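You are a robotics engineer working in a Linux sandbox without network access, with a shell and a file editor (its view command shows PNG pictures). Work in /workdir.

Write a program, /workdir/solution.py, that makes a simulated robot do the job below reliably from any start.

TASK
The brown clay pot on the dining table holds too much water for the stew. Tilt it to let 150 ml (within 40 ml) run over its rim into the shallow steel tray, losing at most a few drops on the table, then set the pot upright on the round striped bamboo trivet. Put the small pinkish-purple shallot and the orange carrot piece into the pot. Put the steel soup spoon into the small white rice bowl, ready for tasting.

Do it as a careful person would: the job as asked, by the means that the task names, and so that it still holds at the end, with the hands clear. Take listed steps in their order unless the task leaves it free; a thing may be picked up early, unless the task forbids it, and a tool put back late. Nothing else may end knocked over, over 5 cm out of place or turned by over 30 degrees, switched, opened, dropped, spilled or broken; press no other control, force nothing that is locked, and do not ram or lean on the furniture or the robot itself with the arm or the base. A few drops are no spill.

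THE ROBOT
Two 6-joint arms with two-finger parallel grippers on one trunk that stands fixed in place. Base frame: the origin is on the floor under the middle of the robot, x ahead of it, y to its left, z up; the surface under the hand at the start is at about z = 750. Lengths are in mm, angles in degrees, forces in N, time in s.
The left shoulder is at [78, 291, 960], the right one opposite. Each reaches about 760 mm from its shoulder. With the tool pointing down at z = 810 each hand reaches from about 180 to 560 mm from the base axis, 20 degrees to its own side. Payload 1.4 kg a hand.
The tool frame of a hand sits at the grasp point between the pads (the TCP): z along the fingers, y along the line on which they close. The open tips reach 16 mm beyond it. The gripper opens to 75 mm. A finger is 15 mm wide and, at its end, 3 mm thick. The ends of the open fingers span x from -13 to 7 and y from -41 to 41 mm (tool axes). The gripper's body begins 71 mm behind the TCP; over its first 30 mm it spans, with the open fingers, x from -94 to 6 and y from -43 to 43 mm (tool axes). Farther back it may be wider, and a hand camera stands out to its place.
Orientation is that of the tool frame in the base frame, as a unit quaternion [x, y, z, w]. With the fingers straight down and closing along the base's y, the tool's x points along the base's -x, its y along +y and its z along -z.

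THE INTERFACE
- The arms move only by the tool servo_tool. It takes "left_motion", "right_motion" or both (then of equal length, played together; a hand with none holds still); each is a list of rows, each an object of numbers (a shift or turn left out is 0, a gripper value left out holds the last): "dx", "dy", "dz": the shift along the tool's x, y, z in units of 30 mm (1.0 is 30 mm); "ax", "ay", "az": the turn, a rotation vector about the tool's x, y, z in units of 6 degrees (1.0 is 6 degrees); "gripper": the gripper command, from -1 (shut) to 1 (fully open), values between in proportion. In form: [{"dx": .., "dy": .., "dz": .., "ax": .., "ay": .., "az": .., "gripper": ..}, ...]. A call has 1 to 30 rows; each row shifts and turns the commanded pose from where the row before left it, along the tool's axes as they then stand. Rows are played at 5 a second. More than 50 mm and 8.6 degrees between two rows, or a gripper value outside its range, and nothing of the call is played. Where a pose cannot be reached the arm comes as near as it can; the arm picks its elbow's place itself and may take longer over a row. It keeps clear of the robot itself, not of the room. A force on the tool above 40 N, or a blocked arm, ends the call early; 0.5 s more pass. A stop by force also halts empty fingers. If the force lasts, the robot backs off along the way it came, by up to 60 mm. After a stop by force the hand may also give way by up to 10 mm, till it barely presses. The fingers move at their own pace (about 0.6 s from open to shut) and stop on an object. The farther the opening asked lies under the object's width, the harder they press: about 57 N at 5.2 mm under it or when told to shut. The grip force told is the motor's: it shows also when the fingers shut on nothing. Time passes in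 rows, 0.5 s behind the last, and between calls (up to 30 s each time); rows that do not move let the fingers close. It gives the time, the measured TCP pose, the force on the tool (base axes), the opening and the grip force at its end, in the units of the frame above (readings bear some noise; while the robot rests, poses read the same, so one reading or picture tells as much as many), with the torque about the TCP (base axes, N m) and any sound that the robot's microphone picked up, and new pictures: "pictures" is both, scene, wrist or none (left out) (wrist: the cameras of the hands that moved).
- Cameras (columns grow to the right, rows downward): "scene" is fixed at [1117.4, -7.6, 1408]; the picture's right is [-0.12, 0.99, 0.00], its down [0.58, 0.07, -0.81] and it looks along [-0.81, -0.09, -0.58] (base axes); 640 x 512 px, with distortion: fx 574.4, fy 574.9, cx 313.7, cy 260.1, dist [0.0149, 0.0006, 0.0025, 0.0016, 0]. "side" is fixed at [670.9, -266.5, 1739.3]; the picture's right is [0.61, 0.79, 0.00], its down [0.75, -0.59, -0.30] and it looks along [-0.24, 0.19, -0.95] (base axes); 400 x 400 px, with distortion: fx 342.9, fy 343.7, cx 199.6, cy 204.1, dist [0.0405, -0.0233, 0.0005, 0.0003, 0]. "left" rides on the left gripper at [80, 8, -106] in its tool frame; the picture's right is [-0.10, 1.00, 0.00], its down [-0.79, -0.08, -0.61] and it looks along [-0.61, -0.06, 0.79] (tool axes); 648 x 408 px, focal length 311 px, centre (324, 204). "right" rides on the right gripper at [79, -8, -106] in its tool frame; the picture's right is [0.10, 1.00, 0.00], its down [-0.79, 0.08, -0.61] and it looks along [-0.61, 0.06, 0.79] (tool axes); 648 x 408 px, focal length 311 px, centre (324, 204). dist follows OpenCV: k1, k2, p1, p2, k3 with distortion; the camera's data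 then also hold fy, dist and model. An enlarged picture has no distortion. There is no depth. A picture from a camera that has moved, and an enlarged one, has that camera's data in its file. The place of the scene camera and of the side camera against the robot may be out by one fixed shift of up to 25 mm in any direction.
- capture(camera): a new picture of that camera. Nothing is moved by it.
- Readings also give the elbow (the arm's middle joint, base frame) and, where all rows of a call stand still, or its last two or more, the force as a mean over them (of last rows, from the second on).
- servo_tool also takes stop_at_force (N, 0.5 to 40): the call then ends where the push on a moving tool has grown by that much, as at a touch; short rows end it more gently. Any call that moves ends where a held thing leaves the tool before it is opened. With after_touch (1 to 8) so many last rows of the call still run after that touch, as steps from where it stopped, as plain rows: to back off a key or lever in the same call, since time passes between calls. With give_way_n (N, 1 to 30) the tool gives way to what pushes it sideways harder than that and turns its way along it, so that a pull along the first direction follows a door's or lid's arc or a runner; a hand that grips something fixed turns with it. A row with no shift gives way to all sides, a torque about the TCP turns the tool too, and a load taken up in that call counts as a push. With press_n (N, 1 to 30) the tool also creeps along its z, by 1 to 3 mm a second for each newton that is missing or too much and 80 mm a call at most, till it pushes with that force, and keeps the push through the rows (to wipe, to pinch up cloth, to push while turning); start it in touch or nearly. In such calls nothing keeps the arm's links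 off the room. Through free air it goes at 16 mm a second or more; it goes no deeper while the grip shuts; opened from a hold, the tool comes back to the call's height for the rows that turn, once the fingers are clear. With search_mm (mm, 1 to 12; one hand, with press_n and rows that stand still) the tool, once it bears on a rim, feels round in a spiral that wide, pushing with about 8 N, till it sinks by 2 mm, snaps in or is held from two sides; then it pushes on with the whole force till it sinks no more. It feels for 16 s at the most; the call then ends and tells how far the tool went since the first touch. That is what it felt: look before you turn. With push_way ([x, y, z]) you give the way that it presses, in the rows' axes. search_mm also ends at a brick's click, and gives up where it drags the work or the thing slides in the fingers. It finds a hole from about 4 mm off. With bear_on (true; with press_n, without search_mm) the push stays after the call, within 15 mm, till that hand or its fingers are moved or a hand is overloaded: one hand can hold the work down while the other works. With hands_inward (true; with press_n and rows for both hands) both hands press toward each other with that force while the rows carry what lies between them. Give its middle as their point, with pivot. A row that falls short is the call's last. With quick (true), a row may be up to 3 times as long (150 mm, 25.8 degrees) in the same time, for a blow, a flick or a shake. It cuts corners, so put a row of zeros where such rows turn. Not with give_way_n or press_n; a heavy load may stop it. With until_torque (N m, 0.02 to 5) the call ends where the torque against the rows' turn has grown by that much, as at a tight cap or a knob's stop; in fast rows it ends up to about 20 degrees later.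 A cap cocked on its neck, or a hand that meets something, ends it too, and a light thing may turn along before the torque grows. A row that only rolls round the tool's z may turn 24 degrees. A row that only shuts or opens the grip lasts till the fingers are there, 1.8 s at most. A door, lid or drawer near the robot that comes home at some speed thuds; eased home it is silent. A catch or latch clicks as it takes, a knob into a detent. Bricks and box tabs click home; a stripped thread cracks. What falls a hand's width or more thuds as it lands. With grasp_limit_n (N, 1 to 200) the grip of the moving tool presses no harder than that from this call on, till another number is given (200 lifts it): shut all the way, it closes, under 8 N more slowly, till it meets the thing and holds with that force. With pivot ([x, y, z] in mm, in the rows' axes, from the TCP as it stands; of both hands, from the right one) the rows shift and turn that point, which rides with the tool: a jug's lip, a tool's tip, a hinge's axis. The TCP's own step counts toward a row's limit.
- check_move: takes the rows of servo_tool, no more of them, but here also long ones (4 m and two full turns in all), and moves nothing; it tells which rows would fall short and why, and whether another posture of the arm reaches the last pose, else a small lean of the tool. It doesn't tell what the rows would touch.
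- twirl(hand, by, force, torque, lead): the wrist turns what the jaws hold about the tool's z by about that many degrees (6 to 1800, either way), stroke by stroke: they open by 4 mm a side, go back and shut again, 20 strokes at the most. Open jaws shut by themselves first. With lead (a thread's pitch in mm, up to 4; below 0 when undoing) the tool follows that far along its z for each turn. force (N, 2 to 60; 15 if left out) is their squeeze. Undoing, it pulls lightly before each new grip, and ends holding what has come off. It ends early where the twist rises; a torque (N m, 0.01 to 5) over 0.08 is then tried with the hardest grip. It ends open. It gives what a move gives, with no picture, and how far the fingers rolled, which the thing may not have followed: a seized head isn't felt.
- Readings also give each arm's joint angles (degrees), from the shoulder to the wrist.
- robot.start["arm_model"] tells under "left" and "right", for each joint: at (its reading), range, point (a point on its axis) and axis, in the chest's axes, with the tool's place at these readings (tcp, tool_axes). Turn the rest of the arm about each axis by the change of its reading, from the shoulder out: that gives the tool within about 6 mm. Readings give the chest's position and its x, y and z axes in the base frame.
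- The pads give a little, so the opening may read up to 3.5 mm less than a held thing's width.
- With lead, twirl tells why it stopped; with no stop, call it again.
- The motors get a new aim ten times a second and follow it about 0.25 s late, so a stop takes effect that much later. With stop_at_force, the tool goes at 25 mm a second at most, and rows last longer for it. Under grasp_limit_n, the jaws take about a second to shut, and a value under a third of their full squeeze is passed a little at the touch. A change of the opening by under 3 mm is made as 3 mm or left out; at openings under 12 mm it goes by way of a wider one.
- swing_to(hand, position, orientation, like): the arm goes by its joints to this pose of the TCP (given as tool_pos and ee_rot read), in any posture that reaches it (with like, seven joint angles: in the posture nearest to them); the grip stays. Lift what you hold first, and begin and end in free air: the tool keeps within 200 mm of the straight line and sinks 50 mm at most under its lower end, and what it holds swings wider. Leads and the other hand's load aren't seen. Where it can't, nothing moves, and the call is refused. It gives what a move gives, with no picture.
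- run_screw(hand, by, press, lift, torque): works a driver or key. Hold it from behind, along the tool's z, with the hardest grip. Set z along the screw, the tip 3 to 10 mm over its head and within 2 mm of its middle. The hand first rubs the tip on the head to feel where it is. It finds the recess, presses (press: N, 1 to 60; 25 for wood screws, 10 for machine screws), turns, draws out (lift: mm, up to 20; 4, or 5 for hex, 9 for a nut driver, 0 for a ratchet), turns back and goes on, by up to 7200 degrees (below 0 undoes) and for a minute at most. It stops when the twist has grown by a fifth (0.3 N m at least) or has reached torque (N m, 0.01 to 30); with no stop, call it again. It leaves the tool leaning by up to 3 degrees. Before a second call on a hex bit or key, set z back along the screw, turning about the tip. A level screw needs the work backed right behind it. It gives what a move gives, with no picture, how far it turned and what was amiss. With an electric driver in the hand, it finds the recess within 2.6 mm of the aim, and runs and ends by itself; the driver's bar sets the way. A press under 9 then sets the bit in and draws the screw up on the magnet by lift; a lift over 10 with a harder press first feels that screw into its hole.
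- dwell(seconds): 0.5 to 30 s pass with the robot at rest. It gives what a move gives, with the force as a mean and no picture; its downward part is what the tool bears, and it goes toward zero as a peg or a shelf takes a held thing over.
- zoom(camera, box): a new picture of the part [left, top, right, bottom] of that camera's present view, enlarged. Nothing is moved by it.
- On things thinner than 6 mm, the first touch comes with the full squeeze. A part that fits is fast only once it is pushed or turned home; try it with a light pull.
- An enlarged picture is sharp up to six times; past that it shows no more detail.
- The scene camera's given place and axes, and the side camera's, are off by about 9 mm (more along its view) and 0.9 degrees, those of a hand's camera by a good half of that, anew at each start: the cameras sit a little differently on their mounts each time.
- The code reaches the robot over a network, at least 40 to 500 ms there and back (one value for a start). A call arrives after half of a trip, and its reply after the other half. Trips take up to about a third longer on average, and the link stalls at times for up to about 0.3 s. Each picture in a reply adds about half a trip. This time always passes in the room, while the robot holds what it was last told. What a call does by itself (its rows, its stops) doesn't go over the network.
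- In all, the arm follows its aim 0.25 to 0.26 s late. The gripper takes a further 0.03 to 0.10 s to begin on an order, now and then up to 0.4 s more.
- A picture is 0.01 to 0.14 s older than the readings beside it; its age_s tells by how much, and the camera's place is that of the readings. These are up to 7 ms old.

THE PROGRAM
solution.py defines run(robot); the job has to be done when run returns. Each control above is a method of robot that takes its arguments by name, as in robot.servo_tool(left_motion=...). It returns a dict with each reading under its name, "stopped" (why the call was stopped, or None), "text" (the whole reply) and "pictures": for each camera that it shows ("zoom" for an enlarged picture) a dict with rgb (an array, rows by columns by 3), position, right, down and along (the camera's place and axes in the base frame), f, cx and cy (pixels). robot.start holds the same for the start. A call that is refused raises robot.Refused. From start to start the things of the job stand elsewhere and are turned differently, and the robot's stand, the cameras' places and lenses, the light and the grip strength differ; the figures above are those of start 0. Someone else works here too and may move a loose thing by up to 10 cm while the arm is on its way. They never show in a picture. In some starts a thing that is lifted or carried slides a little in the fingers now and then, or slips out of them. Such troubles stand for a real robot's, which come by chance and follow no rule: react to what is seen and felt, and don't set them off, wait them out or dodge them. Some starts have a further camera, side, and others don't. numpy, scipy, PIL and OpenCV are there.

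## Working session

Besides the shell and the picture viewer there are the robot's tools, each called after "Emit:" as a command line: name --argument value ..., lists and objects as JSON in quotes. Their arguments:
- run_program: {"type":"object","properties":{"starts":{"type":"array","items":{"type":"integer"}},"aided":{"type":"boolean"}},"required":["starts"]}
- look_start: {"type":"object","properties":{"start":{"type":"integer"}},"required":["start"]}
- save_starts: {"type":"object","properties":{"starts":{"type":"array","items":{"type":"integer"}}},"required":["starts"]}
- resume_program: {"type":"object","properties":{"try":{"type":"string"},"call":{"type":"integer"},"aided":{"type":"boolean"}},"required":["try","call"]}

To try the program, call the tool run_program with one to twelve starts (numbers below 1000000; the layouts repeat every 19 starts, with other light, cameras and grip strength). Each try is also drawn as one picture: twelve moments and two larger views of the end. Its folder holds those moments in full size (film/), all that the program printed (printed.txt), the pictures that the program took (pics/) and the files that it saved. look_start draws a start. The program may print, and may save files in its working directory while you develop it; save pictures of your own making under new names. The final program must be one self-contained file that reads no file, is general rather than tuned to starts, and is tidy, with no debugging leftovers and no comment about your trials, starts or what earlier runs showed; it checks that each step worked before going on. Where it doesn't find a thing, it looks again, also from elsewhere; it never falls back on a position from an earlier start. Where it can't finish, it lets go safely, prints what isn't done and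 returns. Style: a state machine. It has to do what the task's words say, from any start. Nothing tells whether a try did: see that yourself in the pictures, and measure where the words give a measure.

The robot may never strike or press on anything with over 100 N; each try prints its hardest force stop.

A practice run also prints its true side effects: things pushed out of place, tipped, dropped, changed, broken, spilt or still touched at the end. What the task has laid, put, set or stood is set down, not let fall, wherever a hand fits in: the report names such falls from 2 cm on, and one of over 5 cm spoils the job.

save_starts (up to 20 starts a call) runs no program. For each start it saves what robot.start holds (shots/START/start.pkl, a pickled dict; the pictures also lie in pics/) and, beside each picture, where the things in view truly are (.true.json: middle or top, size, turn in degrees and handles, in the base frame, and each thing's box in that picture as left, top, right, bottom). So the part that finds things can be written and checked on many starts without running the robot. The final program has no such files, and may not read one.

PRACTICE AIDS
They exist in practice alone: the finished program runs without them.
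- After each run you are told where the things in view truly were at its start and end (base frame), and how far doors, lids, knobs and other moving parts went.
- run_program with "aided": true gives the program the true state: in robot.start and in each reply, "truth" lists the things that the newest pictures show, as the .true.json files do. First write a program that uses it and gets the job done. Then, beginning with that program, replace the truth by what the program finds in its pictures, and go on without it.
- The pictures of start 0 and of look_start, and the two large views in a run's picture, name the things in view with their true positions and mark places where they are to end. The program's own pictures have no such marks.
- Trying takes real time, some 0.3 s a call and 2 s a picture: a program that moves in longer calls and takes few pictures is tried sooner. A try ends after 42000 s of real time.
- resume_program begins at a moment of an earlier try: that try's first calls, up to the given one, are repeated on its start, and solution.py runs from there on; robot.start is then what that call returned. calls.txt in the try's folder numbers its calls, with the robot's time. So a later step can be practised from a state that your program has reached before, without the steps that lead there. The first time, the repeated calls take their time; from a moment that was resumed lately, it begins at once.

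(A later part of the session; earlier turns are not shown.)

View /workdir/runs/012_start414/film.png

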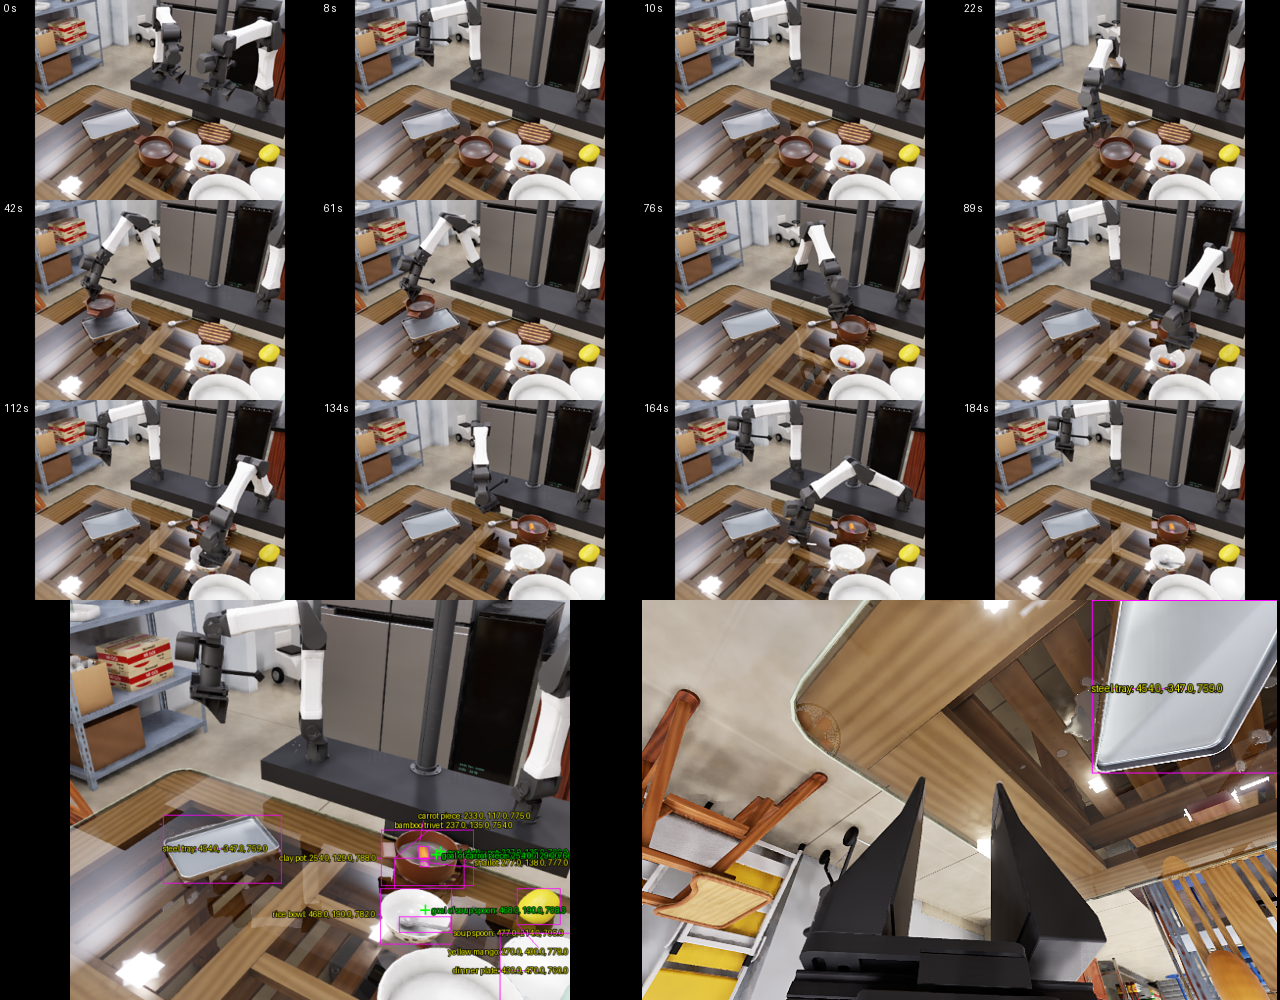

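```bash
cd /workdir; grep truth runs/012_start414/log.txt | cut -c1-120 | sed -n 14,34p; cat dev/src/20_kinematics.py; cat dev/lib.py; ls runs/012_start414 | head -50
```

```text
7.0 #16       truth [[clay pot [531.00 -24.00 780.00] -98.00 0] [steel tra [454.00 -347.00 759.00] -29.00 0] [bamboo tr 
7.0 #17       truth [[clay pot [531.00 -24.00 780.00] -98.00 0] [steel tra [454.00 -347.00 759.00] -29.00 0] [bamboo tr 
7.0 #18       truth [[clay pot [531.00 -24.00 780.00] -98.00 0] [steel tra [454.00 -347.00 759.00] -29.00 0] [bamboo tr 
15.5 #20       truth [[clay pot [531.00 -24.00 780.00] -98.00 0] [steel tra [454.00 -347.00 759.00] -29.00 0] [bamboo tr
15.5 #21       truth [[clay pot [531.00 -24.00 780.00] -98.00 0] [steel tra [454.00 -347.00 759.00] -29.00 0] [bamboo tr
22.0 #25       truth [[clay pot [536.00 -15.00 780.00] -89.00 0] [steel tra [454.00 -347.00 759.00] -29.00 0] [bamboo tr
22.0 #26       truth [[clay pot [536.00 -15.00 780.00] -89.00 0] [steel tra [454.00 -347.00 759.00] -29.00 0] [bamboo tr
23.6 #28       truth [[clay pot [536.00 -15.00 780.00] -89.00 0] [steel tra [454.00 -347.00 759.00] -29.00 0] [bamboo tr
23.6 #29       truth [[clay pot [536.00 -15.00 780.00] -89.00 0] [steel tra [454.00 -347.00 759.00] -29.00 0] [bamboo tr
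26.5 #31       truth [[clay pot [536.00 -15.00 780.00] -89.00 0] [steel tra [454.00 -347.00 759.00] -29.00 0] [bamboo tr
32.9 #35       truth [[clay pot [528.00 -16.00 800.00] -84.00 1] [steel tra [454.00 -347.00 759.00] -29.00 0] [bamboo tr
32.9 #36       truth [[clay pot [524.00 -18.00 797.00] -84.00 2] [steel tra [454.00 -347.00 759.00] -29.00 0] [bamboo tr
35.6 #39       truth [[clay pot [527.00 -27.00 782.00] -84.00 2] [steel tra [454.00 -347.00 759.00] -29.00 0] [bamboo tr
35.6 #40       truth [[clay pot [527.00 -27.00 782.00] -84.00 2] [steel tra [454.00 -347.00 759.00] -29.00 0] [bamboo tr
35.6 #41       truth [[clay pot [527.00 -27.00 782.00] -84.00 2] [steel tra [454.00 -347.00 759.00] -29.00 0] [bamboo tr
35.6 #42       truth [[clay pot [527.00 -27.00 782.00] -84.00 2] [steel tra [454.00 -347.00 759.00] -29.00 0] [bamboo tr
35.6 #43       truth [[clay pot [527.00 -27.00 782.00] -84.00 2] [steel tra [454.00 -347.00 759.00] -29.00 0] [bamboo tr
35.6 #44       truth [[clay pot [527.00 -27.00 782.00] -84.00 2] [steel tra [454.00 -347.00 759.00] -29.00 0] [bamboo tr
41.8 #46       truth [[clay pot [427.00 -427.00 821.00] -163.00 2] [steel tra [454.00 -347.00 759.00] -29.00 0] [bamboo 
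41.8 #47       truth [[clay pot [427.00 -427.00 821.00] -163.00 2] [steel tra [454.00 -347.00 759.00] -29.00 0] [bamboo 
41.8 #48       truth [[clay pot [427.00 -427.00 821.00] -163.00 2] [steel tra [454.00 -347.00 759.00] -29.00 0] [bamboo 


# ----------------------------------------------------------------------------
# The arms' build.
# ----------------------------------------------------------------------------

SIGN = {"left": -1, "right": 1}
UPPER_ARM, FOREARM, FOREARM_BEND, WRIST_LINK = 264.0, 252.25, 13.76, 74.0
WRIST_TO_TCP = np.array([44.0, 0.0, 166.3])
JOINT_LOW = np.array([-100.0, -20.0, 24.0, -80.0, 12.0, -116.0])
JOINT_HIGH = np.array([120.0, 100.0, 150.0, 82.0, 168.0, 116.0])
STIFFNESS = np.array([80.0, 80.0, 80.0, 10.0, 10.0, 10.0]) * 1000    # N mm a radian
SHELF_FRONT, SHELF_MIDDLE, SHELF_HALF = 170.0, 830.0, 30.0           # the shelf that bears the arms
KEPT_CLEAR = np.array([[80, 0, -106, 12], [0, 0, 0, 21], [-44, 0, -75, 67], [-44, 0, -166, 82]], float)


def shoulder(side):
    return np.array([60.0, -300.0 * SIGN[side], 960.0])


def chain(side, joints):
    """The frames of the six joints and of the tool. Joints may be stacked."""
    q, s = np.moveaxis(np.asarray(joints, float), -1, 0), SIGN[side]
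    links = [shift(shoulder(side)) @ spin("z", s * q[0]),
             shift([20, 0, 0]) @ spin("y", q[1]),
             shift([0, 0, UPPER_ARM]) @ spin("y", q[2] - FOREARM_BEND),
             shift([0, 0, FOREARM]) @ spin("y", q[3] + FOREARM_BEND),
             shift([0, 0, WRIST_LINK]) @ spin("x", s * (q[4] - 90)),
             spin("z", s * q[5]),
             shift(WRIST_TO_TCP)]
    return list(itertools.accumulate(links, np.matmul))


def tool_at(side, joints):
    return chain(side, joints)[-1]


def joints_for(side, pose):
    """The joint angles for a tool pose, or for each of several."""
    s, axes = SIGN[side], pose[..., :3, :3]
    wrist = place(pose) - axes @ WRIST_TO_TCP - shoulder(side)
    azimuth = heading(wrist)
    local = spin("z", -azimuth)[..., :3, :3] @ axes
    pitch = np.arctan2(local[..., 0, 2], local[..., 2, 2]) % (2 * np.pi)
    sway = -np.arcsin(local[..., 1, 2].clip(-1, 1))
    roll = np.arctan2(local[..., 1, 0], local[..., 1, 1])
    out = np.hypot(wrist[..., 0], wrist[..., 1]) - 20 - WRIST_LINK * np.sin(pitch)
    up = wrist[..., 2] - WRIST_LINK * np.cos(pitch)
    cosine = (out ** 2 + up ** 2 - UPPER_ARM ** 2 - FOREARM ** 2) / (2 * UPPER_ARM * FOREARM)
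    bend = np.arccos(cosine.clip(-1, 1)) - np.maximum(cosine - 1, 0) * 5
    lift = np.arctan2(out, up) - np.arctan2(FOREARM * np.sin(bend), UPPER_ARM + FOREARM * np.cos(bend))
    lift, elbow = np.degrees(lift), np.degrees(bend) + FOREARM_BEND
    return np.stack([s * azimuth, lift, elbow, np.degrees(pitch) - lift - elbow,
                     90 + s * np.degrees(sway), s * np.degrees(roll)], -1)


def off_shelf(points):
    return np.hypot(np.maximum(points[..., 0] - SHELF_FRONT, 0),
                    np.maximum(np.abs(points[..., 2] - SHELF_MIDDLE) - SHELF_HALF, 0))


def leeway(side, joints):
    """How many degrees the arm is from a joint's limit, or from being held off the shelf."""
    gap = (off_shelf(spread_out(tool_at(side, joints), KEPT_CLEAR)) - KEPT_CLEAR[:, 3]).min(-1)
    return np.minimum(np.minimum(joints - JOINT_LOW, JOINT_HIGH - joints).min(-1), 2 + gap / 2)


def sag(side, joints, weight, point):
    """The degrees by which each joint gives under a weight at a point of the tool frame."""
    frames, s = chain(side, joints), SIGN[side]
    centre = place(frames[-1] @ shift(point))
    torques = [sign * (frame[..., :3, k] * np.cross(UP, centre - place(frame))).sum(-1)
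               for frame, k, sign in zip(frames, (2, 1, 1, 1, 0, 2), (s, 1, 1, 1, s, s))]
    return np.degrees(np.stack(torques, -1) * np.asarray(weight)[..., None] / STIFFNESS)


def pointing_down(yaw, lean=0.0, sway=0.0):
    """A tool attitude: the camera looks toward yaw, and the fingers lean that way."""
    return spin("z", yaw) @ spin("y", 180.0 - np.asarray(lean)) @ spin("x", sway)
import glob as _g
from util import *
np.set_printoptions(precision=2,suppress=True,linewidth=170)
for _f in sorted(_g.glob('/workdir/dev/src/*.py')): exec(compile(open(_f).read(),_f,'exec'))
def dots(img,view,X,col=(0,255,0),s=1,r=1):
    for u in view.pixel(X).reshape(-1,2):
        if np.isfinite(u).all() and abs(u).max()<5000: cv2.circle(img,tuple(np.round((u+0.5)*s-0.5).astype(int).tolist()),r,col,-1)
    return img
def tr(p,n):
    for t in p.get('truth') or []:
        if t['name']==n: return t
KINDS={'clay pot':POT,'rice bowl':BOWL,'bamboo trivet':TRIVET,'steel tray':TRAY,'soup spoon':SPOON}
def true_pose(t,kind): return shift(t['centre'][:2]+[TABLE+kind.height])@spin('z',t['yaw'])
def in_view(v,kind,P):
    u=v.pixel(carry(P,kind.outline.points)); H,W=v.lab.shape[:2]
    return np.mean((u[:,0]>0)&(u[:,0]<W)&(u[:,1]>0)&(u[:,1]<H))
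def hand_view(picture, read, hand, mount, width):
    """A hand camera's picture, placed by the hand's true pose, with the fingers blanked."""
    view = View(picture)
    view.frame = hand @ mount @ inverse(read) @ view.frame
    for body in (*on_both_fingers(FINGER_HULL, width), PALM_HULL):
        view.hide(carry(hand, body))
    return view

def note(*a): pass
def view_of(p,blank=True):
    v=View(p); c=p['tag']
    if c in SIGN:
        H=p['hand'][c]; v.frame=H@p['eye'][c]
        if blank:
            for body in (*on_both_fingers(FINGER_HULL,p['width'][c]),PALM_HULL): v.hide(carry(H,body))
    else: v.frame=p['correction'][c]@v.frame
    return v
def small(p,w=420): return cv2.resize(p['rgb'],(w,int(w*p['rgb'].shape[0]/p['rgb'].shape[1])),interpolation=cv2.INTER_AREA)
calls.txt
film
film.png
log.txt
p003_scene.pkl
p004_zscene.pkl
p005_side.pkl
p006_zside.pkl
p007_scene.pkl
p008_zscene.pkl
p009_scene.pkl
p010_zscene.pkl
p011_scene.pkl
p012_zscene.pkl
p013_scene.pkl
p014_zscene.pkl
p015_scene.pkl
p016_zscene.pkl
p017_scene.pkl
p018_zscene.pkl
p020_right.pkl
p021_zscene.pkl
p025_scene.pkl
p026_zscene.pkl
p028_right.pkl
p029_zscene.pkl
p031_right.pkl
p035_right.pkl
p036_zscene.pkl
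p039_scene.pkl
p040_zscene.pkl
p041_zscene.pkl
p042_zscene.pkl
p043_side.pkl
p044_zside.pkl
p046_right.pkl
p047_zscene.pkl
p048_zscene.pkl
p050_right.pkl
p051_zscene.pkl
p053_right.pkl
p054_zscene.pkl
p055_zscene.pkl
p058_right.pkl
p059_zscene.pkl
p062_right.pkl
p063_zscene.pkl
p064_scene.pkl
p065_zscene.pkl
p066_scene.pkl
```

```bash
cd /workdir; grep -h -B3 -A6 'did not get where' runs/010_*/log.txt | grep -v truth | cut -c1-330 | head -80
```

```text
28.1 #23 water {'scene': np.float64(485.6250594475449), 'side': np.float64(476.5430589374096), 'hand': np.float64(497.94000511598244)}
32.4 #24    . right [588.3  20.3 805.1] F [-4.5 -2.9  0.9] w 33.60 0.00 
32.4 #24 moved right 9 short [ -0.1   7.9 -15.4   8.5   0.1  -0.2] miss [ 1.4 -0.4 -4. ] q [ 27.  78.  23.  50.  63. -38.]
32.4 #24 TROUBLE the right hand did not get where it was sent
32.4 #24 STATE recover
33.8 #25    . right [581.6  16.7 794.7] F [-2.9 -2.1  0.6] w 43.80 0.10 
36.0 #26    . right [562.4 -30.5 854. ] F [8.7 4.1 1.4] w 43.80 0.10 
36.0 #26 moved right 6 short [-0.2 -1.1  0.3 -1.2 -0.4 -0.1] miss [ 5.8  1.3 10.5] q [ 23.  61.  44.  51.  62. -42.]
36.0 #26 STATE take_pot
--
232.5 #132 closed 10.30
234.8 #133    . left [467.5  16.3 834.4] F [11.5 -8.3  0.6] w 10.10 28.20 
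234.8 #133 moved left 6 short [  0.1  29.  -62.5  31.5  -0.    0. ] miss [ 30.1 -20.9  20.7] q [34. 61. 45. 66. 92. 20.]
234.8 #133 TROUBLE the left hand did not get where it was sent
234.8 #133 STATE recover
236.1 #134    . left [467.7  16.3 833.8] F [ 7.7 -5.9  0. ] w 10.10 27.90 
236.1 #134 STATE lay_spoon
239.5 #135    . left [556.2 176.6 880.9] F [ 6.6 -3.1  0.9] w 10.10 27.70 
239.5 #135 moved left 12 short [ 0.1  0.3 -0.   0.3  0.1  0. ] miss [-1.6 -0.4 -2.3] q [ 20.  41.  75.  41. 121.  54.]
--
176.5 #135 closed 9.90
178.3 #136    . left [ 243.6 -213.3  856.2] F [-2.7  8.7 -1.3] w 9.90 34.20 
178.3 #136 moved left 6 short [  0.1   4.7 -11.    5.5  -0.   -0. ] miss [ 0.8 -4.   6.7] q [ 70.  69.  24.  70.  83. -17.]
178.3 #136 TROUBLE the left hand did not get where it was sent
178.3 #136 STATE recover
179.2 #137    . left [ 244.8 -216.3  862. ] F [-1.   2.9 -0.2] w 9.90 33.30 
179.2 #137 STATE lay_spoon
183.7 #138    . left [470.8 222.7 868.9] F [ 4.7  0.9 -0.7] w 9.90 33.40 
183.7 #138 moved left 19 short [-0.4 -0.9  0.3 -0.1 -0.1 -0.3] miss [0.6 2.6 4.4] q [ -2.  35.  89.  57.  44. -91.]
--
67.3 #65    . right [198.4 102.3 817.5] F [ 0.   2.1 -0.8] w 33.50 0.00 
69.1 #66    . right [220.3 102.4 928. ] F [-0.6  0.6 -4.5] w 33.50 0.00 
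69.1 #66 moved right 6 short [-0.6  3.5  0.5  2.7  2.1  1.9] miss [  1.4 -20.9 -29.7] q [ 63.  22.  92.  52.  61. -99.]
69.1 #66 TROUBLE the right hand did not get where it was sent
69.1 #66 STATE recover
69.1 #66 STATE take_pot
69.1 #68 zoomed scene pot [260.1 131.9 818.7] 0.00 0.75 1.00
69.1 #68 pot plan 0.08
--
143.4 #127    . left [222.1 141.  800.1] F [-0.2  1.   1.1] w 44.30 0.10 
145.2 #128    . left [242.  156.1 895.1] F [-0.8  1.7 -3. ] w 44.30 0.10 
145.2 #128 moved left 6 short [ 0.6  1.   2.2 -3.2 -0.4  0.6] miss [ -2.5  -2.4 -12.9] q [  37.   -3.  126.   62.   74. -101.]
145.2 #128 TROUBLE the left hand did not get where it was sent
145.2 #128 STATE recover
145.2 #128 STATE spot_food
145.2 #130 zoomed scene rice bowl [469.7 188.5 812.2] 0.00 0.87 1.00
147.7 #131    . left [456.2 171.9 891.2] F [-7.2  2.7 -1.5] w 75.00 0.10 
```

```bash
cd /workdir/dev; cat src/10_geometry.py src/33_hand.py src/35_things.py
```

```text
import itertools
from collections import Counter
from dataclasses import dataclass
from typing import Callable

import cv2
import numpy as np
from scipy import ndimage, optimize
from scipy.spatial.transform import Rotation

# ----------------------------------------------------------------------------
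# Geometry. Poses are 4 x 4 matrices; lengths are in mm and angles in degrees.
# ----------------------------------------------------------------------------

UP = np.array([0.0, 0.0, 1.0])


def unit(v):
    v = np.asarray(v, float)
    return v / np.maximum(np.linalg.norm(v, axis=-1, keepdims=True), 1e-9)


def wrap(angle, period=360):
    return (angle + period / 2) % period - period / 2


def heading(v):
    return np.degrees(np.arctan2(v[..., 1], v[..., 0]))


def ring(angle, radius=1.0, z=0.0):
    a = np.radians(angle)
    return np.stack(np.broadcast_arrays(radius * np.cos(a), radius * np.sin(a), z), -1)


def turn(vector):
    """The pose that turns by a rotation vector (or by each of several)."""
    vector = np.asarray(vector, float)
    out = np.zeros(vector.shape[:-1] + (4, 4))
    matrices = Rotation.from_rotvec(vector.reshape(-1, 3), degrees=True).as_matrix()
    out[..., :3, :3] = matrices.reshape(vector.shape[:-1] + (3, 3))
    out[..., 3, 3] = 1
    return out


def spin(axis, angle):
    return turn(np.multiply.outer(angle, np.eye(3)["xyz".index(axis)]))


def shift(vector):
    vector = np.asarray(vector, float)
    out = np.tile(np.eye(4), vector.shape[:-1] + (1, 1))
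    out[..., :3, 3] = vector
    return out


def place(pose):
    return pose[..., :3, 3]


def attitude(pose):
    return shift(-place(pose)) @ pose


def turn_of(pose):
    return Rotation.from_matrix(pose[:3, :3]).as_rotvec(degrees=True)


def inverse(pose):
    return np.linalg.inv(pose)


def carry(pose, points):
    return np.asarray(points, float) @ pose[:3, :3].T + pose[:3, 3]


def spread_out(poses, body):
    """The points of a body (rows of x, y, z and radius) at each of several poses."""
    return np.einsum("...ij,pj->...pi", poses[..., :3, :3], body[:, :3]) + place(poses)[..., None, :]


def swing(a, b):
    """The shortest turn that takes direction a to direction b."""
    a, b = unit(a), unit(b)
    axis = np.cross(a, b)
    return turn(unit(axis) * np.degrees(np.arctan2(np.linalg.norm(axis), a @ b)))


def tilt_of(pose):
    return np.degrees(np.arccos(np.clip(pose[..., 2, 2], -1, 1)))


def yaw_of(pose):
    return heading(upright(pose)[:3, 0])


def upright(pose):
    return shift(place(pose)) @ swing(pose[:3, 2], UP) @ attitude(pose)


def raised(pose, height):
    return shift([0, 0, height]) @ pose


def blend(a, b, share):
    """Poses on the straight way from a to b."""
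    share = np.asarray(share, float)[..., None]
    rotation = turn(share * turn_of(inverse(a) @ b))
    return shift(place(a) + share * (place(b) - place(a))) @ attitude(a) @ rotation


def apart(a, b):
    return np.linalg.norm(place(a) - place(b)), np.linalg.norm(turn_of(inverse(a) @ b))


def span(a, b):
    """The distance between two poses over the table."""
    return np.linalg.norm((place(a) - place(b))[:2])


def slide(a, b):
    """The level shift that takes pose a to pose b."""
    return shift((place(b) - place(a)) * [1, 1, 0])


def eased(count):
    u = np.arange(1, count + 1) / count
    return u * u * (3 - 2 * u)




# ----------------------------------------------------------------------------
# The hand's own shape, in the tool frame. A finger's y counts from its pad.
# ----------------------------------------------------------------------------

FINGER_TIP = 16.0
FINGER_FRONT = np.array([[5.5, 2.9, 15.0], [5.5, 7.8, -12.6], [5.5, 24.2, -51.7]])
FINGER_BACK = np.array([[-7.0, 0.0, 14.5], [-47.6, 2.4, -30.3]])
FINGER_END = np.array([[4.5, 0.8, 15.7], [4.5, 2.2, 15.7]])
FINGER_HULL = np.array([[6, -0.5, 17], [6, 4, 17], [-8, -0.5, 16], [-8, 4, 16], [6, -0.5, -66], [6, 26, -50],
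                        [6, 26, -66], [-49, 0, -29], [-75, 0, -66], [-75, 26, -66]])
PALM_HULL = np.array(list(itertools.product((-94, 8), (-52, 52), (-60, -80))))


def on_both_fingers(points, width):
    outer = np.asarray(points, float) + [0, width / 2, 0]
    return outer, outer * [1, -1, 1]


def finger_edge(profiles, step, _):
    inside, outside = slid(profiles, -0.5 / step), slid(profiles, 0.5 / step)
    body = slid(profiles, -1.2 / step)
    dark = ramp(chroma_of(body), 12, 6) * ramp(body[..., 0], 50, 35)
    return contrast(inside, outside) * dark * ramp(outside[..., 0] - inside[..., 0], -8, 0)


def finger_outline(width):
    points, normals, along = [], [], []
    for (a, b), outward, count in ((FINGER_FRONT[:2], (0, 1, 0), 10), (FINGER_FRONT[1:], (0, 1, 0), 14),
                                   (FINGER_BACK, (0, -1, 0), 16), (FINGER_END, (0.6, 0, 0.8), 4)):
        way = np.tile(unit(b - a), (count, 1))
        points += on_both_fingers(a + np.linspace(0.1, 0.9, count)[:, None] * (b - a), width)
        normals += on_both_fingers(unit(outward - way * (way[0] @ outward)), 0)
        along += on_both_fingers(way, 0)
    return Outline(np.vstack(points), np.vstack(normals), finger_edge, np.vstack(along))


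def mount_error(picture, hand, width):
    """How the camera sits off its given place, from where it sees the open fingers."""
    view = View(picture)
    view.frame = inverse(hand) @ view.frame
    fingers, support = finger_outline(width).fit([view], np.eye(4), [4, 4, 4, 0.4, 0.4, 0.4], 10)
    return inverse(fingers) if support > 0.6 else np.eye(4)


# ----------------------------------------------------------------------------
# What the things look like. The frame of each is at the middle of its top.
# ----------------------------------------------------------------------------

TABLE = 750.0
POT_RIM, POT_WALL, POT_HEIGHT = 73.2, 2.7, 60.0
BOWL_RIM, BOWL_HEIGHT = 72.0, 63.0
TRIVET_RIM, TRIVET_HEIGHT = 83.0, 8.0
TRAY_HALF, TRAY_CORNER, TRAY_HEIGHT = np.array([130.0, 90.0, 0.0]), 16.0, 18.0


def clay(lab):
    return ramp(lab[..., 1], 5, 11) * ramp(hue_of(lab), 64, 54) * ramp(hue_of(lab), 5, 20)


def neutral(lab):
    return ramp(chroma_of(lab), 17, 10)


def white(lab):
    return neutral(lab) * ramp(lab[..., 0], 45, 62)


def steel(lab):
    return neutral(lab) * ramp(lab[..., 0], 25, 45)


def maroon(lab):
    return ramp(lab[..., 1], 5, 11) * ramp(hue_of(lab), 52, 40) * ramp(lab[..., 0], 62, 50)


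def straw(lab):
    return ramp(lab[..., 2], 12, 22) * ramp(lab[..., 0], 45, 58) * ramp(hue_of(lab), 62, 72)


def widened(plan, size):
    return cv2.dilate(plan.astype(np.float32), np.ones((size, size), np.uint8))


def step_across(profiles, step, pixel):
    """The change of colour at each sample; samples lie step mm apart, and a pixel is that many mm long."""
    reach = np.maximum(0.55, 0.8 * pixel) / step
    return contrast(slid(profiles, -reach), slid(profiles, reach))


def pot_edge(profiles, step, _):
    """The rim is a narrow band of clay with an edge on both sides."""
    middle = step_across(np.dstack([profiles, 30 * saturation_of(profiles)]), step, 0.0)
    inner, outer = slid(middle, -POT_WALL / 2 / step), slid(middle, POT_WALL / 2 / step)
    band = 0.3 * (inner + outer) + 0.8 * np.sqrt(inner * outer) - 0.4 * middle
    return ramp(profiles[..., 1], 2, 7) * ramp(hue_of(profiles), 68, 55) * band.clip(0)


def far_pot_edge(profiles, step, pixel):
    """Across the pot its deep red wall ends at the lighter rim, which may be too thin to show as a band."""
    band = pot_edge(profiles, step, pixel) * (0.2 + 0.8 * ramp(saturation_of(slid(profiles, -3.2 / step)), 0.25, 0.5))
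    wall, edge, rim = (slid(profiles, (reach * pixel - POT_WALL / 2) / step) for reach in (-2.0, -0.8, 0.8))
    lighter = (rim[..., 0] - edge[..., 0]).clip(0)
    ending = np.nan_to_num(lighter / (lighter + 10)) * ramp(saturation_of(wall), 0.25, 0.45) * ramp(hue_of(wall), 64, 54)
    thin = ramp(pixel, 0.7, 1.1)
    return thin * ending + (1 - thin) * band


def bounded(tint, inset):
    """The edge of a patch of one tint, judged by the colours near it."""
    def evidence(profiles, step, pixel):
        reach = np.maximum(inset, 1.3 * pixel) / step
        inside, outside = tint(slid(profiles, -reach)), tint(slid(profiles, reach))
        return step_across(profiles, step, pixel) * inside * (1 - 0.5 * outside)
    return evidence


def circle(radius, evidence, far_evidence=None):
    angles = np.arange(0, 360, 3.0)
    return Outline(ring(angles, radius), ring(angles), evidence, far_evidence=far_evidence)


def tray_outline():
    points, normals = [], []
    core = TRAY_HALF - [TRAY_CORNER, TRAY_CORNER, 0]
    corners = [core * [x, y, 0] for x, y in ((1, 1), (-1, 1), (-1, -1), (1, -1))]
    for k, corner in enumerate(corners):
        arc = 90.0 * k + np.array([15, 45, 75])
        side = np.linspace(corner, corners[(k + 1) % 4], 28 if k % 2 == 0 else 20)
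        normals += [ring(arc), np.tile(ring(90.0 * k + 90), (len(side), 1))]
        points += [np.tile(corner, (3, 1)), side]
    normals = np.vstack(normals)
    return Outline(np.vstack(points) + TRAY_CORNER * normals, normals, bounded(steel, 1.0))


def spoon_outline():
    """The scoop lies at +x, and the handle slopes from it down to the table."""
    arc = np.linspace(-155, 155, 24)
    points = [ring(arc) * [23.7, 17.8, 0] + [44.3, 0, 0], [[-67.6, y, -5.5] for y in (-3, 0, 3)]]
    normals = [unit(ring(arc) / [23.7, 17.8, 1]), np.tile([-1.0, 0, 0], (3, 1))]
    for side in (-1, 1):
        points.append(np.linspace([-64, 5.3 * side, -5.5], [16, 5.3 * side, -1.0], 14))
        normals.append(np.tile([0, side, 0], (14, 1)))
    return Outline(np.vstack(points), np.vstack(normals), bounded(neutral, 1.2))


def patch(xs, ys):
    return np.array([[x, y, 0.0] for x in xs for y in ys])


@dataclass(frozen=True, eq=False)
class Kind:
    name: str
    height: float           # of its top over the table
    radius: float           # of the circle that holds it
    outline: Outline
    tint: Callable          # how well each place of a plan view has its colour
    tinted: np.ndarray      # points that show that colour
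    period: float = 0.0     # the turn after which it looks the same; 0 if round
    grain: float = 3.0      # mm a pixel in the plan view


AROUND = np.arange(0, 360, 15.0)
POT = Kind("pot", POT_HEIGHT, 112, circle(POT_RIM, pot_edge, far_pot_edge),
           lambda plan: widened(clay(plan), 3), ring(AROUND, POT_RIM))
BOWL = Kind("rice bowl", BOWL_HEIGHT, 73, circle(BOWL_RIM, bounded(white, 1.5)),
            white, ring(AROUND, 58))
TRIVET = Kind("trivet", TRIVET_HEIGHT - 2, 84, circle(TRIVET_RIM, bounded(maroon, 1.5)),
              lambda plan: widened(maroon(plan), 7) * widened(straw(plan), 9),
              np.vstack([ring(AROUND, 62), ring(AROUND[::3], 30)]))
TRAY = Kind("tray", TRAY_HEIGHT, 152, tray_outline(), steel,
            patch(np.linspace(-100, 100, 6), np.linspace(-60, 60, 4)), 180)
SPOON = Kind("spoon", 10.0, 70, spoon_outline(), lambda plan: widened(neutral(plan), 2),
             np.vstack([patch(np.linspace(-58, 14, 9), [0]), patch((32, 44, 56), (-8, 0, 8))]),
             360, 2.0)
SPOON_EDGES = Outline(SPOON.outline.points, SPOON.outline.normals, step_across)      # against the white bowl


def edge_plans(plan, bins=12):
    """For each of some directions, how clearly an edge faces that way near each place."""
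    seen = np.isfinite(plan[..., 0])
    lab = np.nan_to_num(plan) * np.float32([1, 1.5, 1.5])
    slope = (cv2.Scharr(lab, -1, 1, 0) + 1j * cv2.Scharr(lab, -1, 0, 1)) / 32
    doubled = (slope ** 2).sum(-1) * ndimage.binary_erosion(seen, np.ones((3, 3)))
    size = np.sqrt(np.abs(doubled))
    facing = [np.cos(np.angle(doubled) - 2 * np.pi * k / bins).clip(0) ** 3 for k in range(bins)]
    return [cv2.blur(widened(f * size / (size + 4), 3), (3, 3)) for f in facing], seen


def likely_poses(view, kind, middle, half, count=3):
    """Where a thing's outline and colour best match a plan view at the height of middle."""
    margin = int(kind.radius / kind.grain) + 2
    xs, ys = (middle[k] + kind.grain * np.arange(-int(half[k] / kind.grain) - margin,
                                                 int(half[k] / kind.grain) + margin + 1) for k in (0, 1))
    plan = view.colours(np.stack(np.broadcast_arrays(xs, ys[:, None], middle[2]), -1))
    edges, seen = edge_plans(plan)
    edges = [np.where(seen, e, np.float32(0.15)) for e in edges]
    tint = np.where(seen, kind.tint(plan), 0.4).astype(np.float32)

    def mean_over(plans, points):
        cells = margin + np.rint(points[:, :2] / kind.grain).astype(int)
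        rows, columns = len(ys) - 2 * margin, len(xs) - 2 * margin
        return sum(p[y:y + rows, x:x + columns] for p, (x, y) in zip(plans, cells)) / len(cells)

    yaws, scores = np.arange(0, kind.period or 1, 5.0), []
    for yaw in yaws:
        turned = spin("z", yaw)
        bins = np.rint(heading(carry(turned, kind.outline.normals[::2])) / 180 * len(edges)).astype(int)
        scores.append(mean_over([edges[b % len(edges)] for b in bins], carry(turned, kind.outline.points[::2]))
                      * mean_over(itertools.repeat(tint), carry(turned, kind.tinted)))
    best, which = np.max(scores, 0), np.argmax(scores, 0)
    peaks = np.argwhere(best == widened(best, 2 * int(15 / kind.grain) + 1))
    peaks = peaks[np.argsort(-best[tuple(peaks.T)])[:count]]
    return [(shift([xs[x + margin], ys[y + margin], middle[2]]) @ spin("z", yaws[which[y, x]]),
             best[y, x]) for y, x in peaks]


def best_match(view, kind, middle, half, spread, reach, count=3):
    """The likeliest pose of a thing in a picture, and the support for it."""
    best = None, 0.0, 0.0
    for rough, score in likely_poses(view, kind, middle, half, count):
        if score > max(best[1] * best[2], 0.1):
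            pose, support = kind.outline.fit([view], rough, spread, reach)
            best = max(best, (pose, support, score), key=lambda match: match[1] * match[2])
    return best
```

```bash
cd /workdir; for s in 405 413; do echo == $s; grep -v -e '   \. ' -e truth runs/012_start$s/log.txt | grep -n -B22 -A22 TROUBLE | cut -c1-170; done
```

```text
== 405
89-108.8 #69 look rice bowl [467.2 192.1 813.3] 0.90 0.50
90-108.8 #69 align left [ 1.3 -0.9  0.3] 0.30
91-108.8 #69 foods {'carrot piece': array([468.1, 176.9, 775.5])}
92-108.8 #69 STATE seek_food
93-111.7 #70 moved left 6 short [-0.2  0.1 -0.4  0.4 -0.1 -0.3] miss [1.1 0.1 1.3] q [ 40.  15. 108.  58.  90. -40.]
94-111.7 #71 look pot [283.2 156.1 818.1] 0.88 0.44
95-111.7 #71 align left [ 0.4 -0.2  0.1] 0.40
96-111.7 #71 in pot []
97-118.5 #72 moved left 25 short [-0.   0.2 -0.4  0.3 -0.5  0. ] miss [ 1.3 -0.6  0.7] q [-49.   1.  99.  71.  91.   1.]
98-124.6 #75 moved left 19 short [-0.2 -0.2  0.4 -0.3  0.4 -0. ] miss [ 0.9  2.2 -0.2] q [28. 40. 66. 69. 90. -2.]
99-127.7 #77 moved left 7 short [ 0.2 -0.2  0.2 -0.3 -0.3  0.4] miss [ 0.3 -2.6  0.6] q [  2.  27.  86.  62.  87. -29.]
100-130.8 #79 moved left 7 short [ 0.2  0.9 -2.1  1.4  0.7  0.1] miss [ 2.  -0.5  1.6] q [20. 45. 60. 55. 86. -9.]
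101-133.8 #81 moved left 6 short [-0.1 -1.4  2.1 -1.1 -0.3 -0.7] miss [-2.2  0.5  1.9] q [ 0. 51. 48. 69. 90.  1.]
102-137.7 #83 moved left 11 short [ 0.2  0.3 -0.8  0.8  0.2  0.1] miss [-0.  -0.8  1.9] q [32. 24. 92. 66. 90. 32.]
103-140.8 #85 moved left 7 short [ 0.2 -0.2 -0.5  0.8 -0.3  0.5] miss [-0.6 -2.4  2.8] q [ -0.  12. 108.  62.  90.  -0.]
104-144.5 #87 moved left 10 short [-0.6  0.3  0.6 -0.9 -0.2 -0.7] miss [-1.1  3.  -4.4] q [-48.   1.  98.  73.  91.   2.]
105-153.3 #89 moved right 34 short [-0.1 -0.2  0.5 -0.3 -0.1 -0.2] miss [-0.7 -0.9 -0.9] q [ 38.  31.  80.  68.  88. -92.]
106-155.9 #91 moved right 4 short [ 0.  -0.5  1.1 -0.5  0.2  0. ] miss [-1.6 -1.5 -1.1] q [  38.   50.   56.   70.  104. -102.]
107-159.2 #93 moved right 8 short [-0.3  0.3 -0.3  0.3 -0.1 -0.2] miss [ 1.2 -0.8 -0.2] q [ 51.  15. 103.  61.  88. -58.]
108-162.4 #95 moved right 8 short [ 0.2 -0.3  0.1  0.1  0.   0.4] miss [-0.9  0.8  1.6] q [ 10.  20.  96.  63.  88. -90.]
109-165.1 #97 moved right 5 short [ 0.1  0.6 -0.6  0.4  0.1 -0.1] miss [ 0.9  0.9 -1.6] q [  17.   37.   77.   61.  104. -103.]
110-168.9 #99 moved right 10 short [-0.   0.   0.  -0.2 -0.3 -0.3] miss [ 0.9  0.9 -0.3] q [ 13.   0. 119.  59.  89. -56.]
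111:168.9 #100 TROUBLE the shallot is not to be seen
112-168.9 #100 STATE recover
113-168.9 #100 STATE spot_food
114-168.9 #102 zoomed scene rice bowl [470.2 191.6 810.3] -0.00 0.75 1.00
115-176.5 #103 moved right 23 short [ 0.1  0.7  0.1 -0.2  0.4  0.4] miss [ 0.2 -0.8 -3.7] q [-52.  -1.  99.  70.  88.  -2.]
116-180.3 #104 moved left 14 short [ 0.2 -0.5  0.5 -0.1  0.6  0.3] miss [-1.1  0.3  0.7] q [ 5. 36. 79. 67. 90. 95.]
117-180.3 #105 look rice bowl [472.4 189.1 813.3] 0.90 0.49
118-180.3 #105 align left [-0.4  0.3  0.3] 0.10
119-180.3 #105 foods {'shallot': array([468.5, 217.1, 776.8]), 'carrot piece': array([472.3, 182.5, 775.5])}
120-180.3 #105 STATE pick_food
121-180.3 #105 food grip 0.04 8.00
122-182.8 #106 moved left 3 short [-0.1  0.1 -0.2 -0.1 -0.2  0. ] miss [ 1.2 -0.1  0.1] q [11. 37. 81. 65. 98. 94.]
123-182.8 #107 look rice bowl [471.3 189.8 812.5] 0.81 0.45
124-182.8 #107 align left [-0.9 -0.8 -0.5] 4.70
125-182.8 #107 foods {'shallot': array([466. , 216.6, 776.8]), 'carrot piece': array([468.7, 179. , 775.5])}
126-182.8 #107 food grip 0.06 8.00
127-185.4 #108 moved left 4 short [-0.1  0.1  0.2 -0.2  0.  -0.1] miss [-0.5  0.8 -1.3] q [10. 40. 89. 52. 98. 95.]
128-187.6 #109 moved left 6 short [-0.1 -0.   0.1  0.   0.   0.4] miss [-0.3  0.5 -0.4] q [ 9. 43. 90. 48. 98. 95.]
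129-190.1 #110 closed 26.40
130-192.3 #111 moved left 6 short [ 0.1 -0.3  0.   0.1 -0.1  0. ] miss [-0.1 -0.7  1.9] q [11. 36. 82. 63. 99. 96.]
131-192.3 #111 STATE drop_food
132-194.7 #112 moved left 7 short [-0.1  0.8 -0.9  0.3  0.   0.1] miss [ 2.4 -1.1 -0.3] q [ 35.   6. 122.  52. 105.  86.]
133-194.7 #113 look pot [284.  157.8 818.4] 0.75 0.37
--
171-230.4 #137 zoomed scene spoon [224.  -38.1 754.3] 67.53 0.73 0.96
172-236.7 #138 moved left 14 short [-0.2 -0.4  0.6 -0.1 -0.8 -0.1] miss [-0.5 -2.5 -0.7] q [-49.   2.  98.  72.  90.   2.]
173-242.2 #139 moved right 23 short [-0.2 -0.5 -0.2  0.4 -0.2 -0.1] miss [0.6 0.3 3.9] q [ 55.  32.  96.  60.  82. -12.]
174-242.2 #140 look spoon [228.3 -37.9 757.1] 1.00 0.83
175-244.8 #141 moved right 4 short [ 0.1 -0.1 -0.6  0.5  0.1  0. ] miss [1.2 1.9 2.2] q [ 55.  37. 103.  48.  82. -13.]
176-246.8 #142 moved right 5 short [ 0.1  0.2  0.  -0.4 -0.   0. ] miss [ 0.2  1.  -1.5] q [ 56.  39. 105.  44.  82. -13.]
177-249.0 #143 closed 10.20
178-251.2 #144 moved right 6 short [-0.  -0.6  0.5 -0.2  0.  -0.2] miss [-0.4 -1.   1.5] q [ 55.  33.  94.  62.  83. -13.]
179-251.2 #144 STATE lay_spoon
180-251.2 #144 STATE pass_spoon
181-257.4 #145 moved right 23 short [ 0.2  0.2  0.1 -0.  -0.2  0.5] miss [-1.5  1.5 -1.9] q [26. 54. 56. 62. 79. 77.]
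182-259.2 #146 moved right 4 short [-0.   0.4 -0.8  0.4 -0.  -0.3] miss [ 0.9  0.3 -0.3] q [27. 59. 61. 52. 79. 79.]
183-261.2 #147 moved right 5 short [ 0.1  0.3  0.  -0.   0.1 -0.2] miss [-1.7  0.3 -3. ] q [28. 62. 60. 50. 79. 79.]
184-264.7 #149 moved right 6 short [-0.3 -0.9  1.3 -1.2 -0.2 -0.3] miss [ 1.4 -1.6  1.8] q [26. 55. 55. 63. 79. 78.]
185-270.5 #150 moved right 24 short [ 0.6  0.3  0.1 -0.1  0.3  0.7] miss [ 2.1  1.1 -1.5] q [-52.  -0.  99.  70.  88.  -2.]
186-270.5 #150 STATE take_spoon
187-270.5 #152 zoomed scene spoon [493.8  -2.5 758.9] -54.64 0.79 1.00
188-278.3 #153 moved left 25 short [ 0.1  0.1  0.2 -0.1  0.2  0.1] miss [-0.5  0.1 -1.4] q [ 33.  54.  55.  58.  84. -20.]
189-278.3 #154 look spoon [494.5  -8.5 761.7] 0.96 0.82
190-280.8 #155 moved left 4 short [-0.   0.1 -0.  -0.3 -0.   0. ] miss [ 1.1 -0.3 -1. ] q [ 34.  63.  52.  53.  84. -19.]
191-282.8 #156 moved left 5 short [ 0.1  0.2  0.6 -1.1  0.   0. ] miss [ 0.5 -1.  -4.3] q [ 34.  67.  49.  52.  84. -18.]
192-285.3 #157 closed 0.00
193:285.3 #157 TROUBLE the fingers have missed the spoon
194-285.3 #157 STATE recover
195-288.9 #159 moved left 6 short [ 0.1 -1.1  0.3 -0.4  0.1  0.3] miss [ 1.6 -2.   7.9] q [ 33.  56.  52.  60.  83. -19.]
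196-288.9 #159 STATE take_spoon
197-288.9 #161 zoomed scene spoon [527.7  56.1 763.2] -51.57 0.74 1.00
198-292.2 #162 moved left 3 short [0.2 0.3 0.1 0.5 0.3 0.1] miss [-3.4  0.5 -3.3] q [ 30.  62.  41.  68.  94. -20.]
199-292.2 #163 look spoon [523.6  58.3 766.7] 0.98 0.80
200-294.6 #164 moved left 4 short [-0.2  0.8 -0.9  0.4 -0.1 -0.5] miss [ 1.2  1.3 -2.9] q [ 30.  66.  47.  59.  94. -20.]
201-296.8 #165 moved left 6 short [ 0.   1.2 -1.2  0.2 -0.1  0. ] miss [ 0.8 -1.1 -5.4] q [ 30.  68.  46.  57.  94. -20.]
202-299.0 #166 closed 10.20
203-301.1 #167 moved left 6 short [ 0.3 -0.9  0.8 -0.6  0.3  0.3] miss [-0.4 -2.3  3.9] q [ 30.  60.  45.  67.  94. -20.]
204-301.1 #167 STATE lay_spoon
205-304.1 #168 moved left 10 short [-0.   0.2 -0.3  0.4  0.2  0. ] miss [0.2 0.6 0.4] q [ 29.  40.  79.  66. 111. -61.]
206-304.1 #169 look rice bowl [468.4 191.  815.8] 0.89 0.54
207-304.1 #169 align left [-1.3 -0.8  2.8] 0.90
208-306.8 #170 moved left 4 short [-0.2  0.1  0.7 -0.6 -0.  -0.2] miss [-1.2  2.4 -3.3] q [ 26.  43.  86.  54. 113. -63.]
209-309.0 #171 moved left 6 short [-0.1  0.4 -0.4  0.3 -0.2  0.1] miss [ 0.2 -0.3 -1.3] q [ 25.  45.  88.  49. 113. -65.]
210-312.9 #173 moved left 6 short [-0.3  0.  -0.8  0.5 -0.  -0.3] miss [2.2 0.8 2.9] q [ 29.  39.  80.  65. 113. -60.]
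211-312.9 #173 STATE check_spoon
212-312.9 #174 look rice bowl [465.  190.3 812.7] 0.96 0.56
213-312.9 #174 align left [ 0.5  0.4 -0.3] 0.40
214-312.9 #174 spoon in bowl 0.58
215-312.9 #174 STATE review
== 413
93-81.5 #74 look rice bowl [470.5 238.3 814.9] 0.88 0.47
94-81.5 #74 align left [-1.  -1.4  1.9] 0.60
95-81.5 #74 foods {'carrot piece': array([468. , 225.5, 775.5])}
96-81.5 #74 STATE seek_food
97-83.9 #75 moved left 8 short [-0.1  0.1 -0.1  0.3 -0.1 -0.2] miss [-0.9  0.7 -0.1] q [ 23.   4. 121.  55.  92. -27.]
98-83.9 #76 look pot [269.6 249.7 819.1] 0.86 0.43
99-83.9 #76 align left [-0.5  0.5  1.1] 1.10
100-83.9 #76 in pot []
101-88.6 #77 moved left 19 short [0.5 0.3 0.1 0.1 0.3 0.1] miss [ 0.7 -1.4 -1.4] q [-51.  -1. 101.  69.  91.  -0.]
102-91.8 #80 moved left 11 short [-0.2 -0.3 -0.1 -0.1 -0.4 -0.4] miss [0.9 0.2 2.6] q [-8. 31. 81. 67. 92. 53.]
103-94.0 #82 moved left 7 short [-0.2 -0.4  0.7 -0.3 -0.2 -0. ] miss [-1.5  0.8 -0.5] q [ 2. 47. 53. 66. 99. 31.]
104-96.4 #84 moved left 8 short [ 0.2 -0.1 -0.4  0.3  0.3  0.3] miss [ 0.4 -1.   2.4] q [27. 37. 71. 65. 96. 37.]
105-98.0 #86 moved left 4 short [ 0.2 -0.5  1.3 -0.7 -0.1  0.2] miss [-2.5 -1.3 -2.1] q [ 25.  45.  58.  56. 101.  23.]
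106-100.8 #88 moved left 10 short [ 0.1  1.  -1.1  0.4  0.1  0.3] miss [ 3.5 -0.2  0.2] q [  1.   8. 111.  59.  91.   1.]
107-103.0 #90 moved left 7 short [ 0.1  0.  -0.9  0.5  0.4 -0. ] miss [ 2.2 -0.6  3.1] q [34. 22. 94. 63. 91. 34.]
108-107.0 #92 moved left 16 short [ 0.2  0.3 -0.3  0.3 -0.7  0.4] miss [ 2.3 -1.9  0.2] q [-50.  -1. 101.  69.  92.  -0.]
109-111.0 #93 moved right 17 short [ 0.1 -0.3  0.8 -0.4 -0.2 -0.2] miss [-2.5  0.8 -0.9] q [20. 34. 73. 68. 90. 71.]
110-113.4 #95 moved right 8 short [ 0.   0.2 -0.2 -0.1  0.2  0.3] miss [ 1.   0.4 -1.1] q [ 27.  44.  57.  59. 106.  45.]
111-116.4 #97 moved right 11 short [ 0.1 -0.3  0.2 -0.4  0.1  0.1] miss [0.7 0.8 0.8] q [40. 21. 93. 61. 90. 10.]
112-118.8 #99 moved right 8 short [ 0.2  0.1 -0.3  0.5 -0.1  0.3] miss [-1.   1.6  1. ] q [  5.  32.  78.  65.  90. -25.]
113-120.6 #101 moved right 5 short [ 0.1  0.5 -0.8  0.8 -0.1 -0.1] miss [-0.5  0.9 -0.3] q [ -0.  39.  64.  56.  88. -10.]
114-123.0 #103 moved right 8 short [-0.4 -0.2  0.4 -0.7  0.  -0.3] miss [ 0.9 -1.9 -1. ] q [  0.   5. 113.  57.  90.   0.]
115:123.0 #104 TROUBLE the shallot is not to be seen
116-123.0 #104 STATE recover
117-123.0 #104 STATE spot_food
118-123.0 #106 zoomed scene rice bowl [469.5 242.5 812. ] 0.00 0.73 0.94
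119-126.2 #107 moved right 10 short [-0.1  0.   0.2 -0.1  0.2  0.4] miss [-1.  -0.3 -1. ] q [-53.  -3. 101.  67.  89.  -3.]
120-129.5 #108 moved left 13 short [-0.2  0.2 -0.  -0.4  0.5 -0.5] miss [ 1.4  3.2 -1.8] q [-0. 37. 76. 67. 91. 70.]
121-129.5 #109 look rice bowl [469.5 238.8 812.1] 0.89 0.47
122-129.5 #109 align left [ 1.1  0.6 -0.9] 0.50
123-129.5 #109 foods {'shallot': array([467.5, 266.8, 776.8]), 'carrot piece': array([471.2, 230.4, 775.5])}
124-129.5 #109 STATE pick_food
125-129.5 #109 food grip 0.10 8.00
126-131.5 #110 moved left 5 short [-0.1 -0.6  0.5  0.  -0.3 -0.1] miss [-2.2  0.   1.6] q [  4.  34.  84.  63.  99. 100.]
127-131.5 #111 look rice bowl [471.1 239.1 813.6] 0.77 0.42
128-131.5 #111 align left [-1.1 -1.   0.6] 4.50
129-131.5 #111 foods {'shallot': array([465.9, 265.5, 776.8]), 'carrot piece': array([468. , 228.4, 775.5])}
130-131.5 #111 food grip 0.11 8.00
131-133.2 #112 moved left 4 short [ 0.3 -0.3  0.5 -0.1  0.2  0.2] miss [-1.9 -1.3 -0.2] q [ 3. 38. 93. 49. 99. 97.]
132-134.8 #113 moved left 5 short [ 0.   0.5 -0.4  0.2  0.1  0.1] miss [ 0.6  0.4 -2. ] q [ 3. 39. 96. 45. 99. 96.]
133-137.0 #114 closed 25.50
134-138.8 #115 moved left 6 short [-0.2 -0.1 -0.5  0.4 -0.1 -0.4] miss [0.9 0.9 2.7] q [  5.  33.  88.  60. 100.  99.]
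135-138.8 #115 STATE drop_food
136-141.4 #116 moved left 10 short [-0.2  0.4  0.2 -0.5  0.3 -0.1] miss [ 0.3  1.5 -2.6] q [ 13.  -5. 131.  48.  98.  54.]
137-141.4 #117 look pot [269.6 249.8 818.8] 0.74 0.36
```

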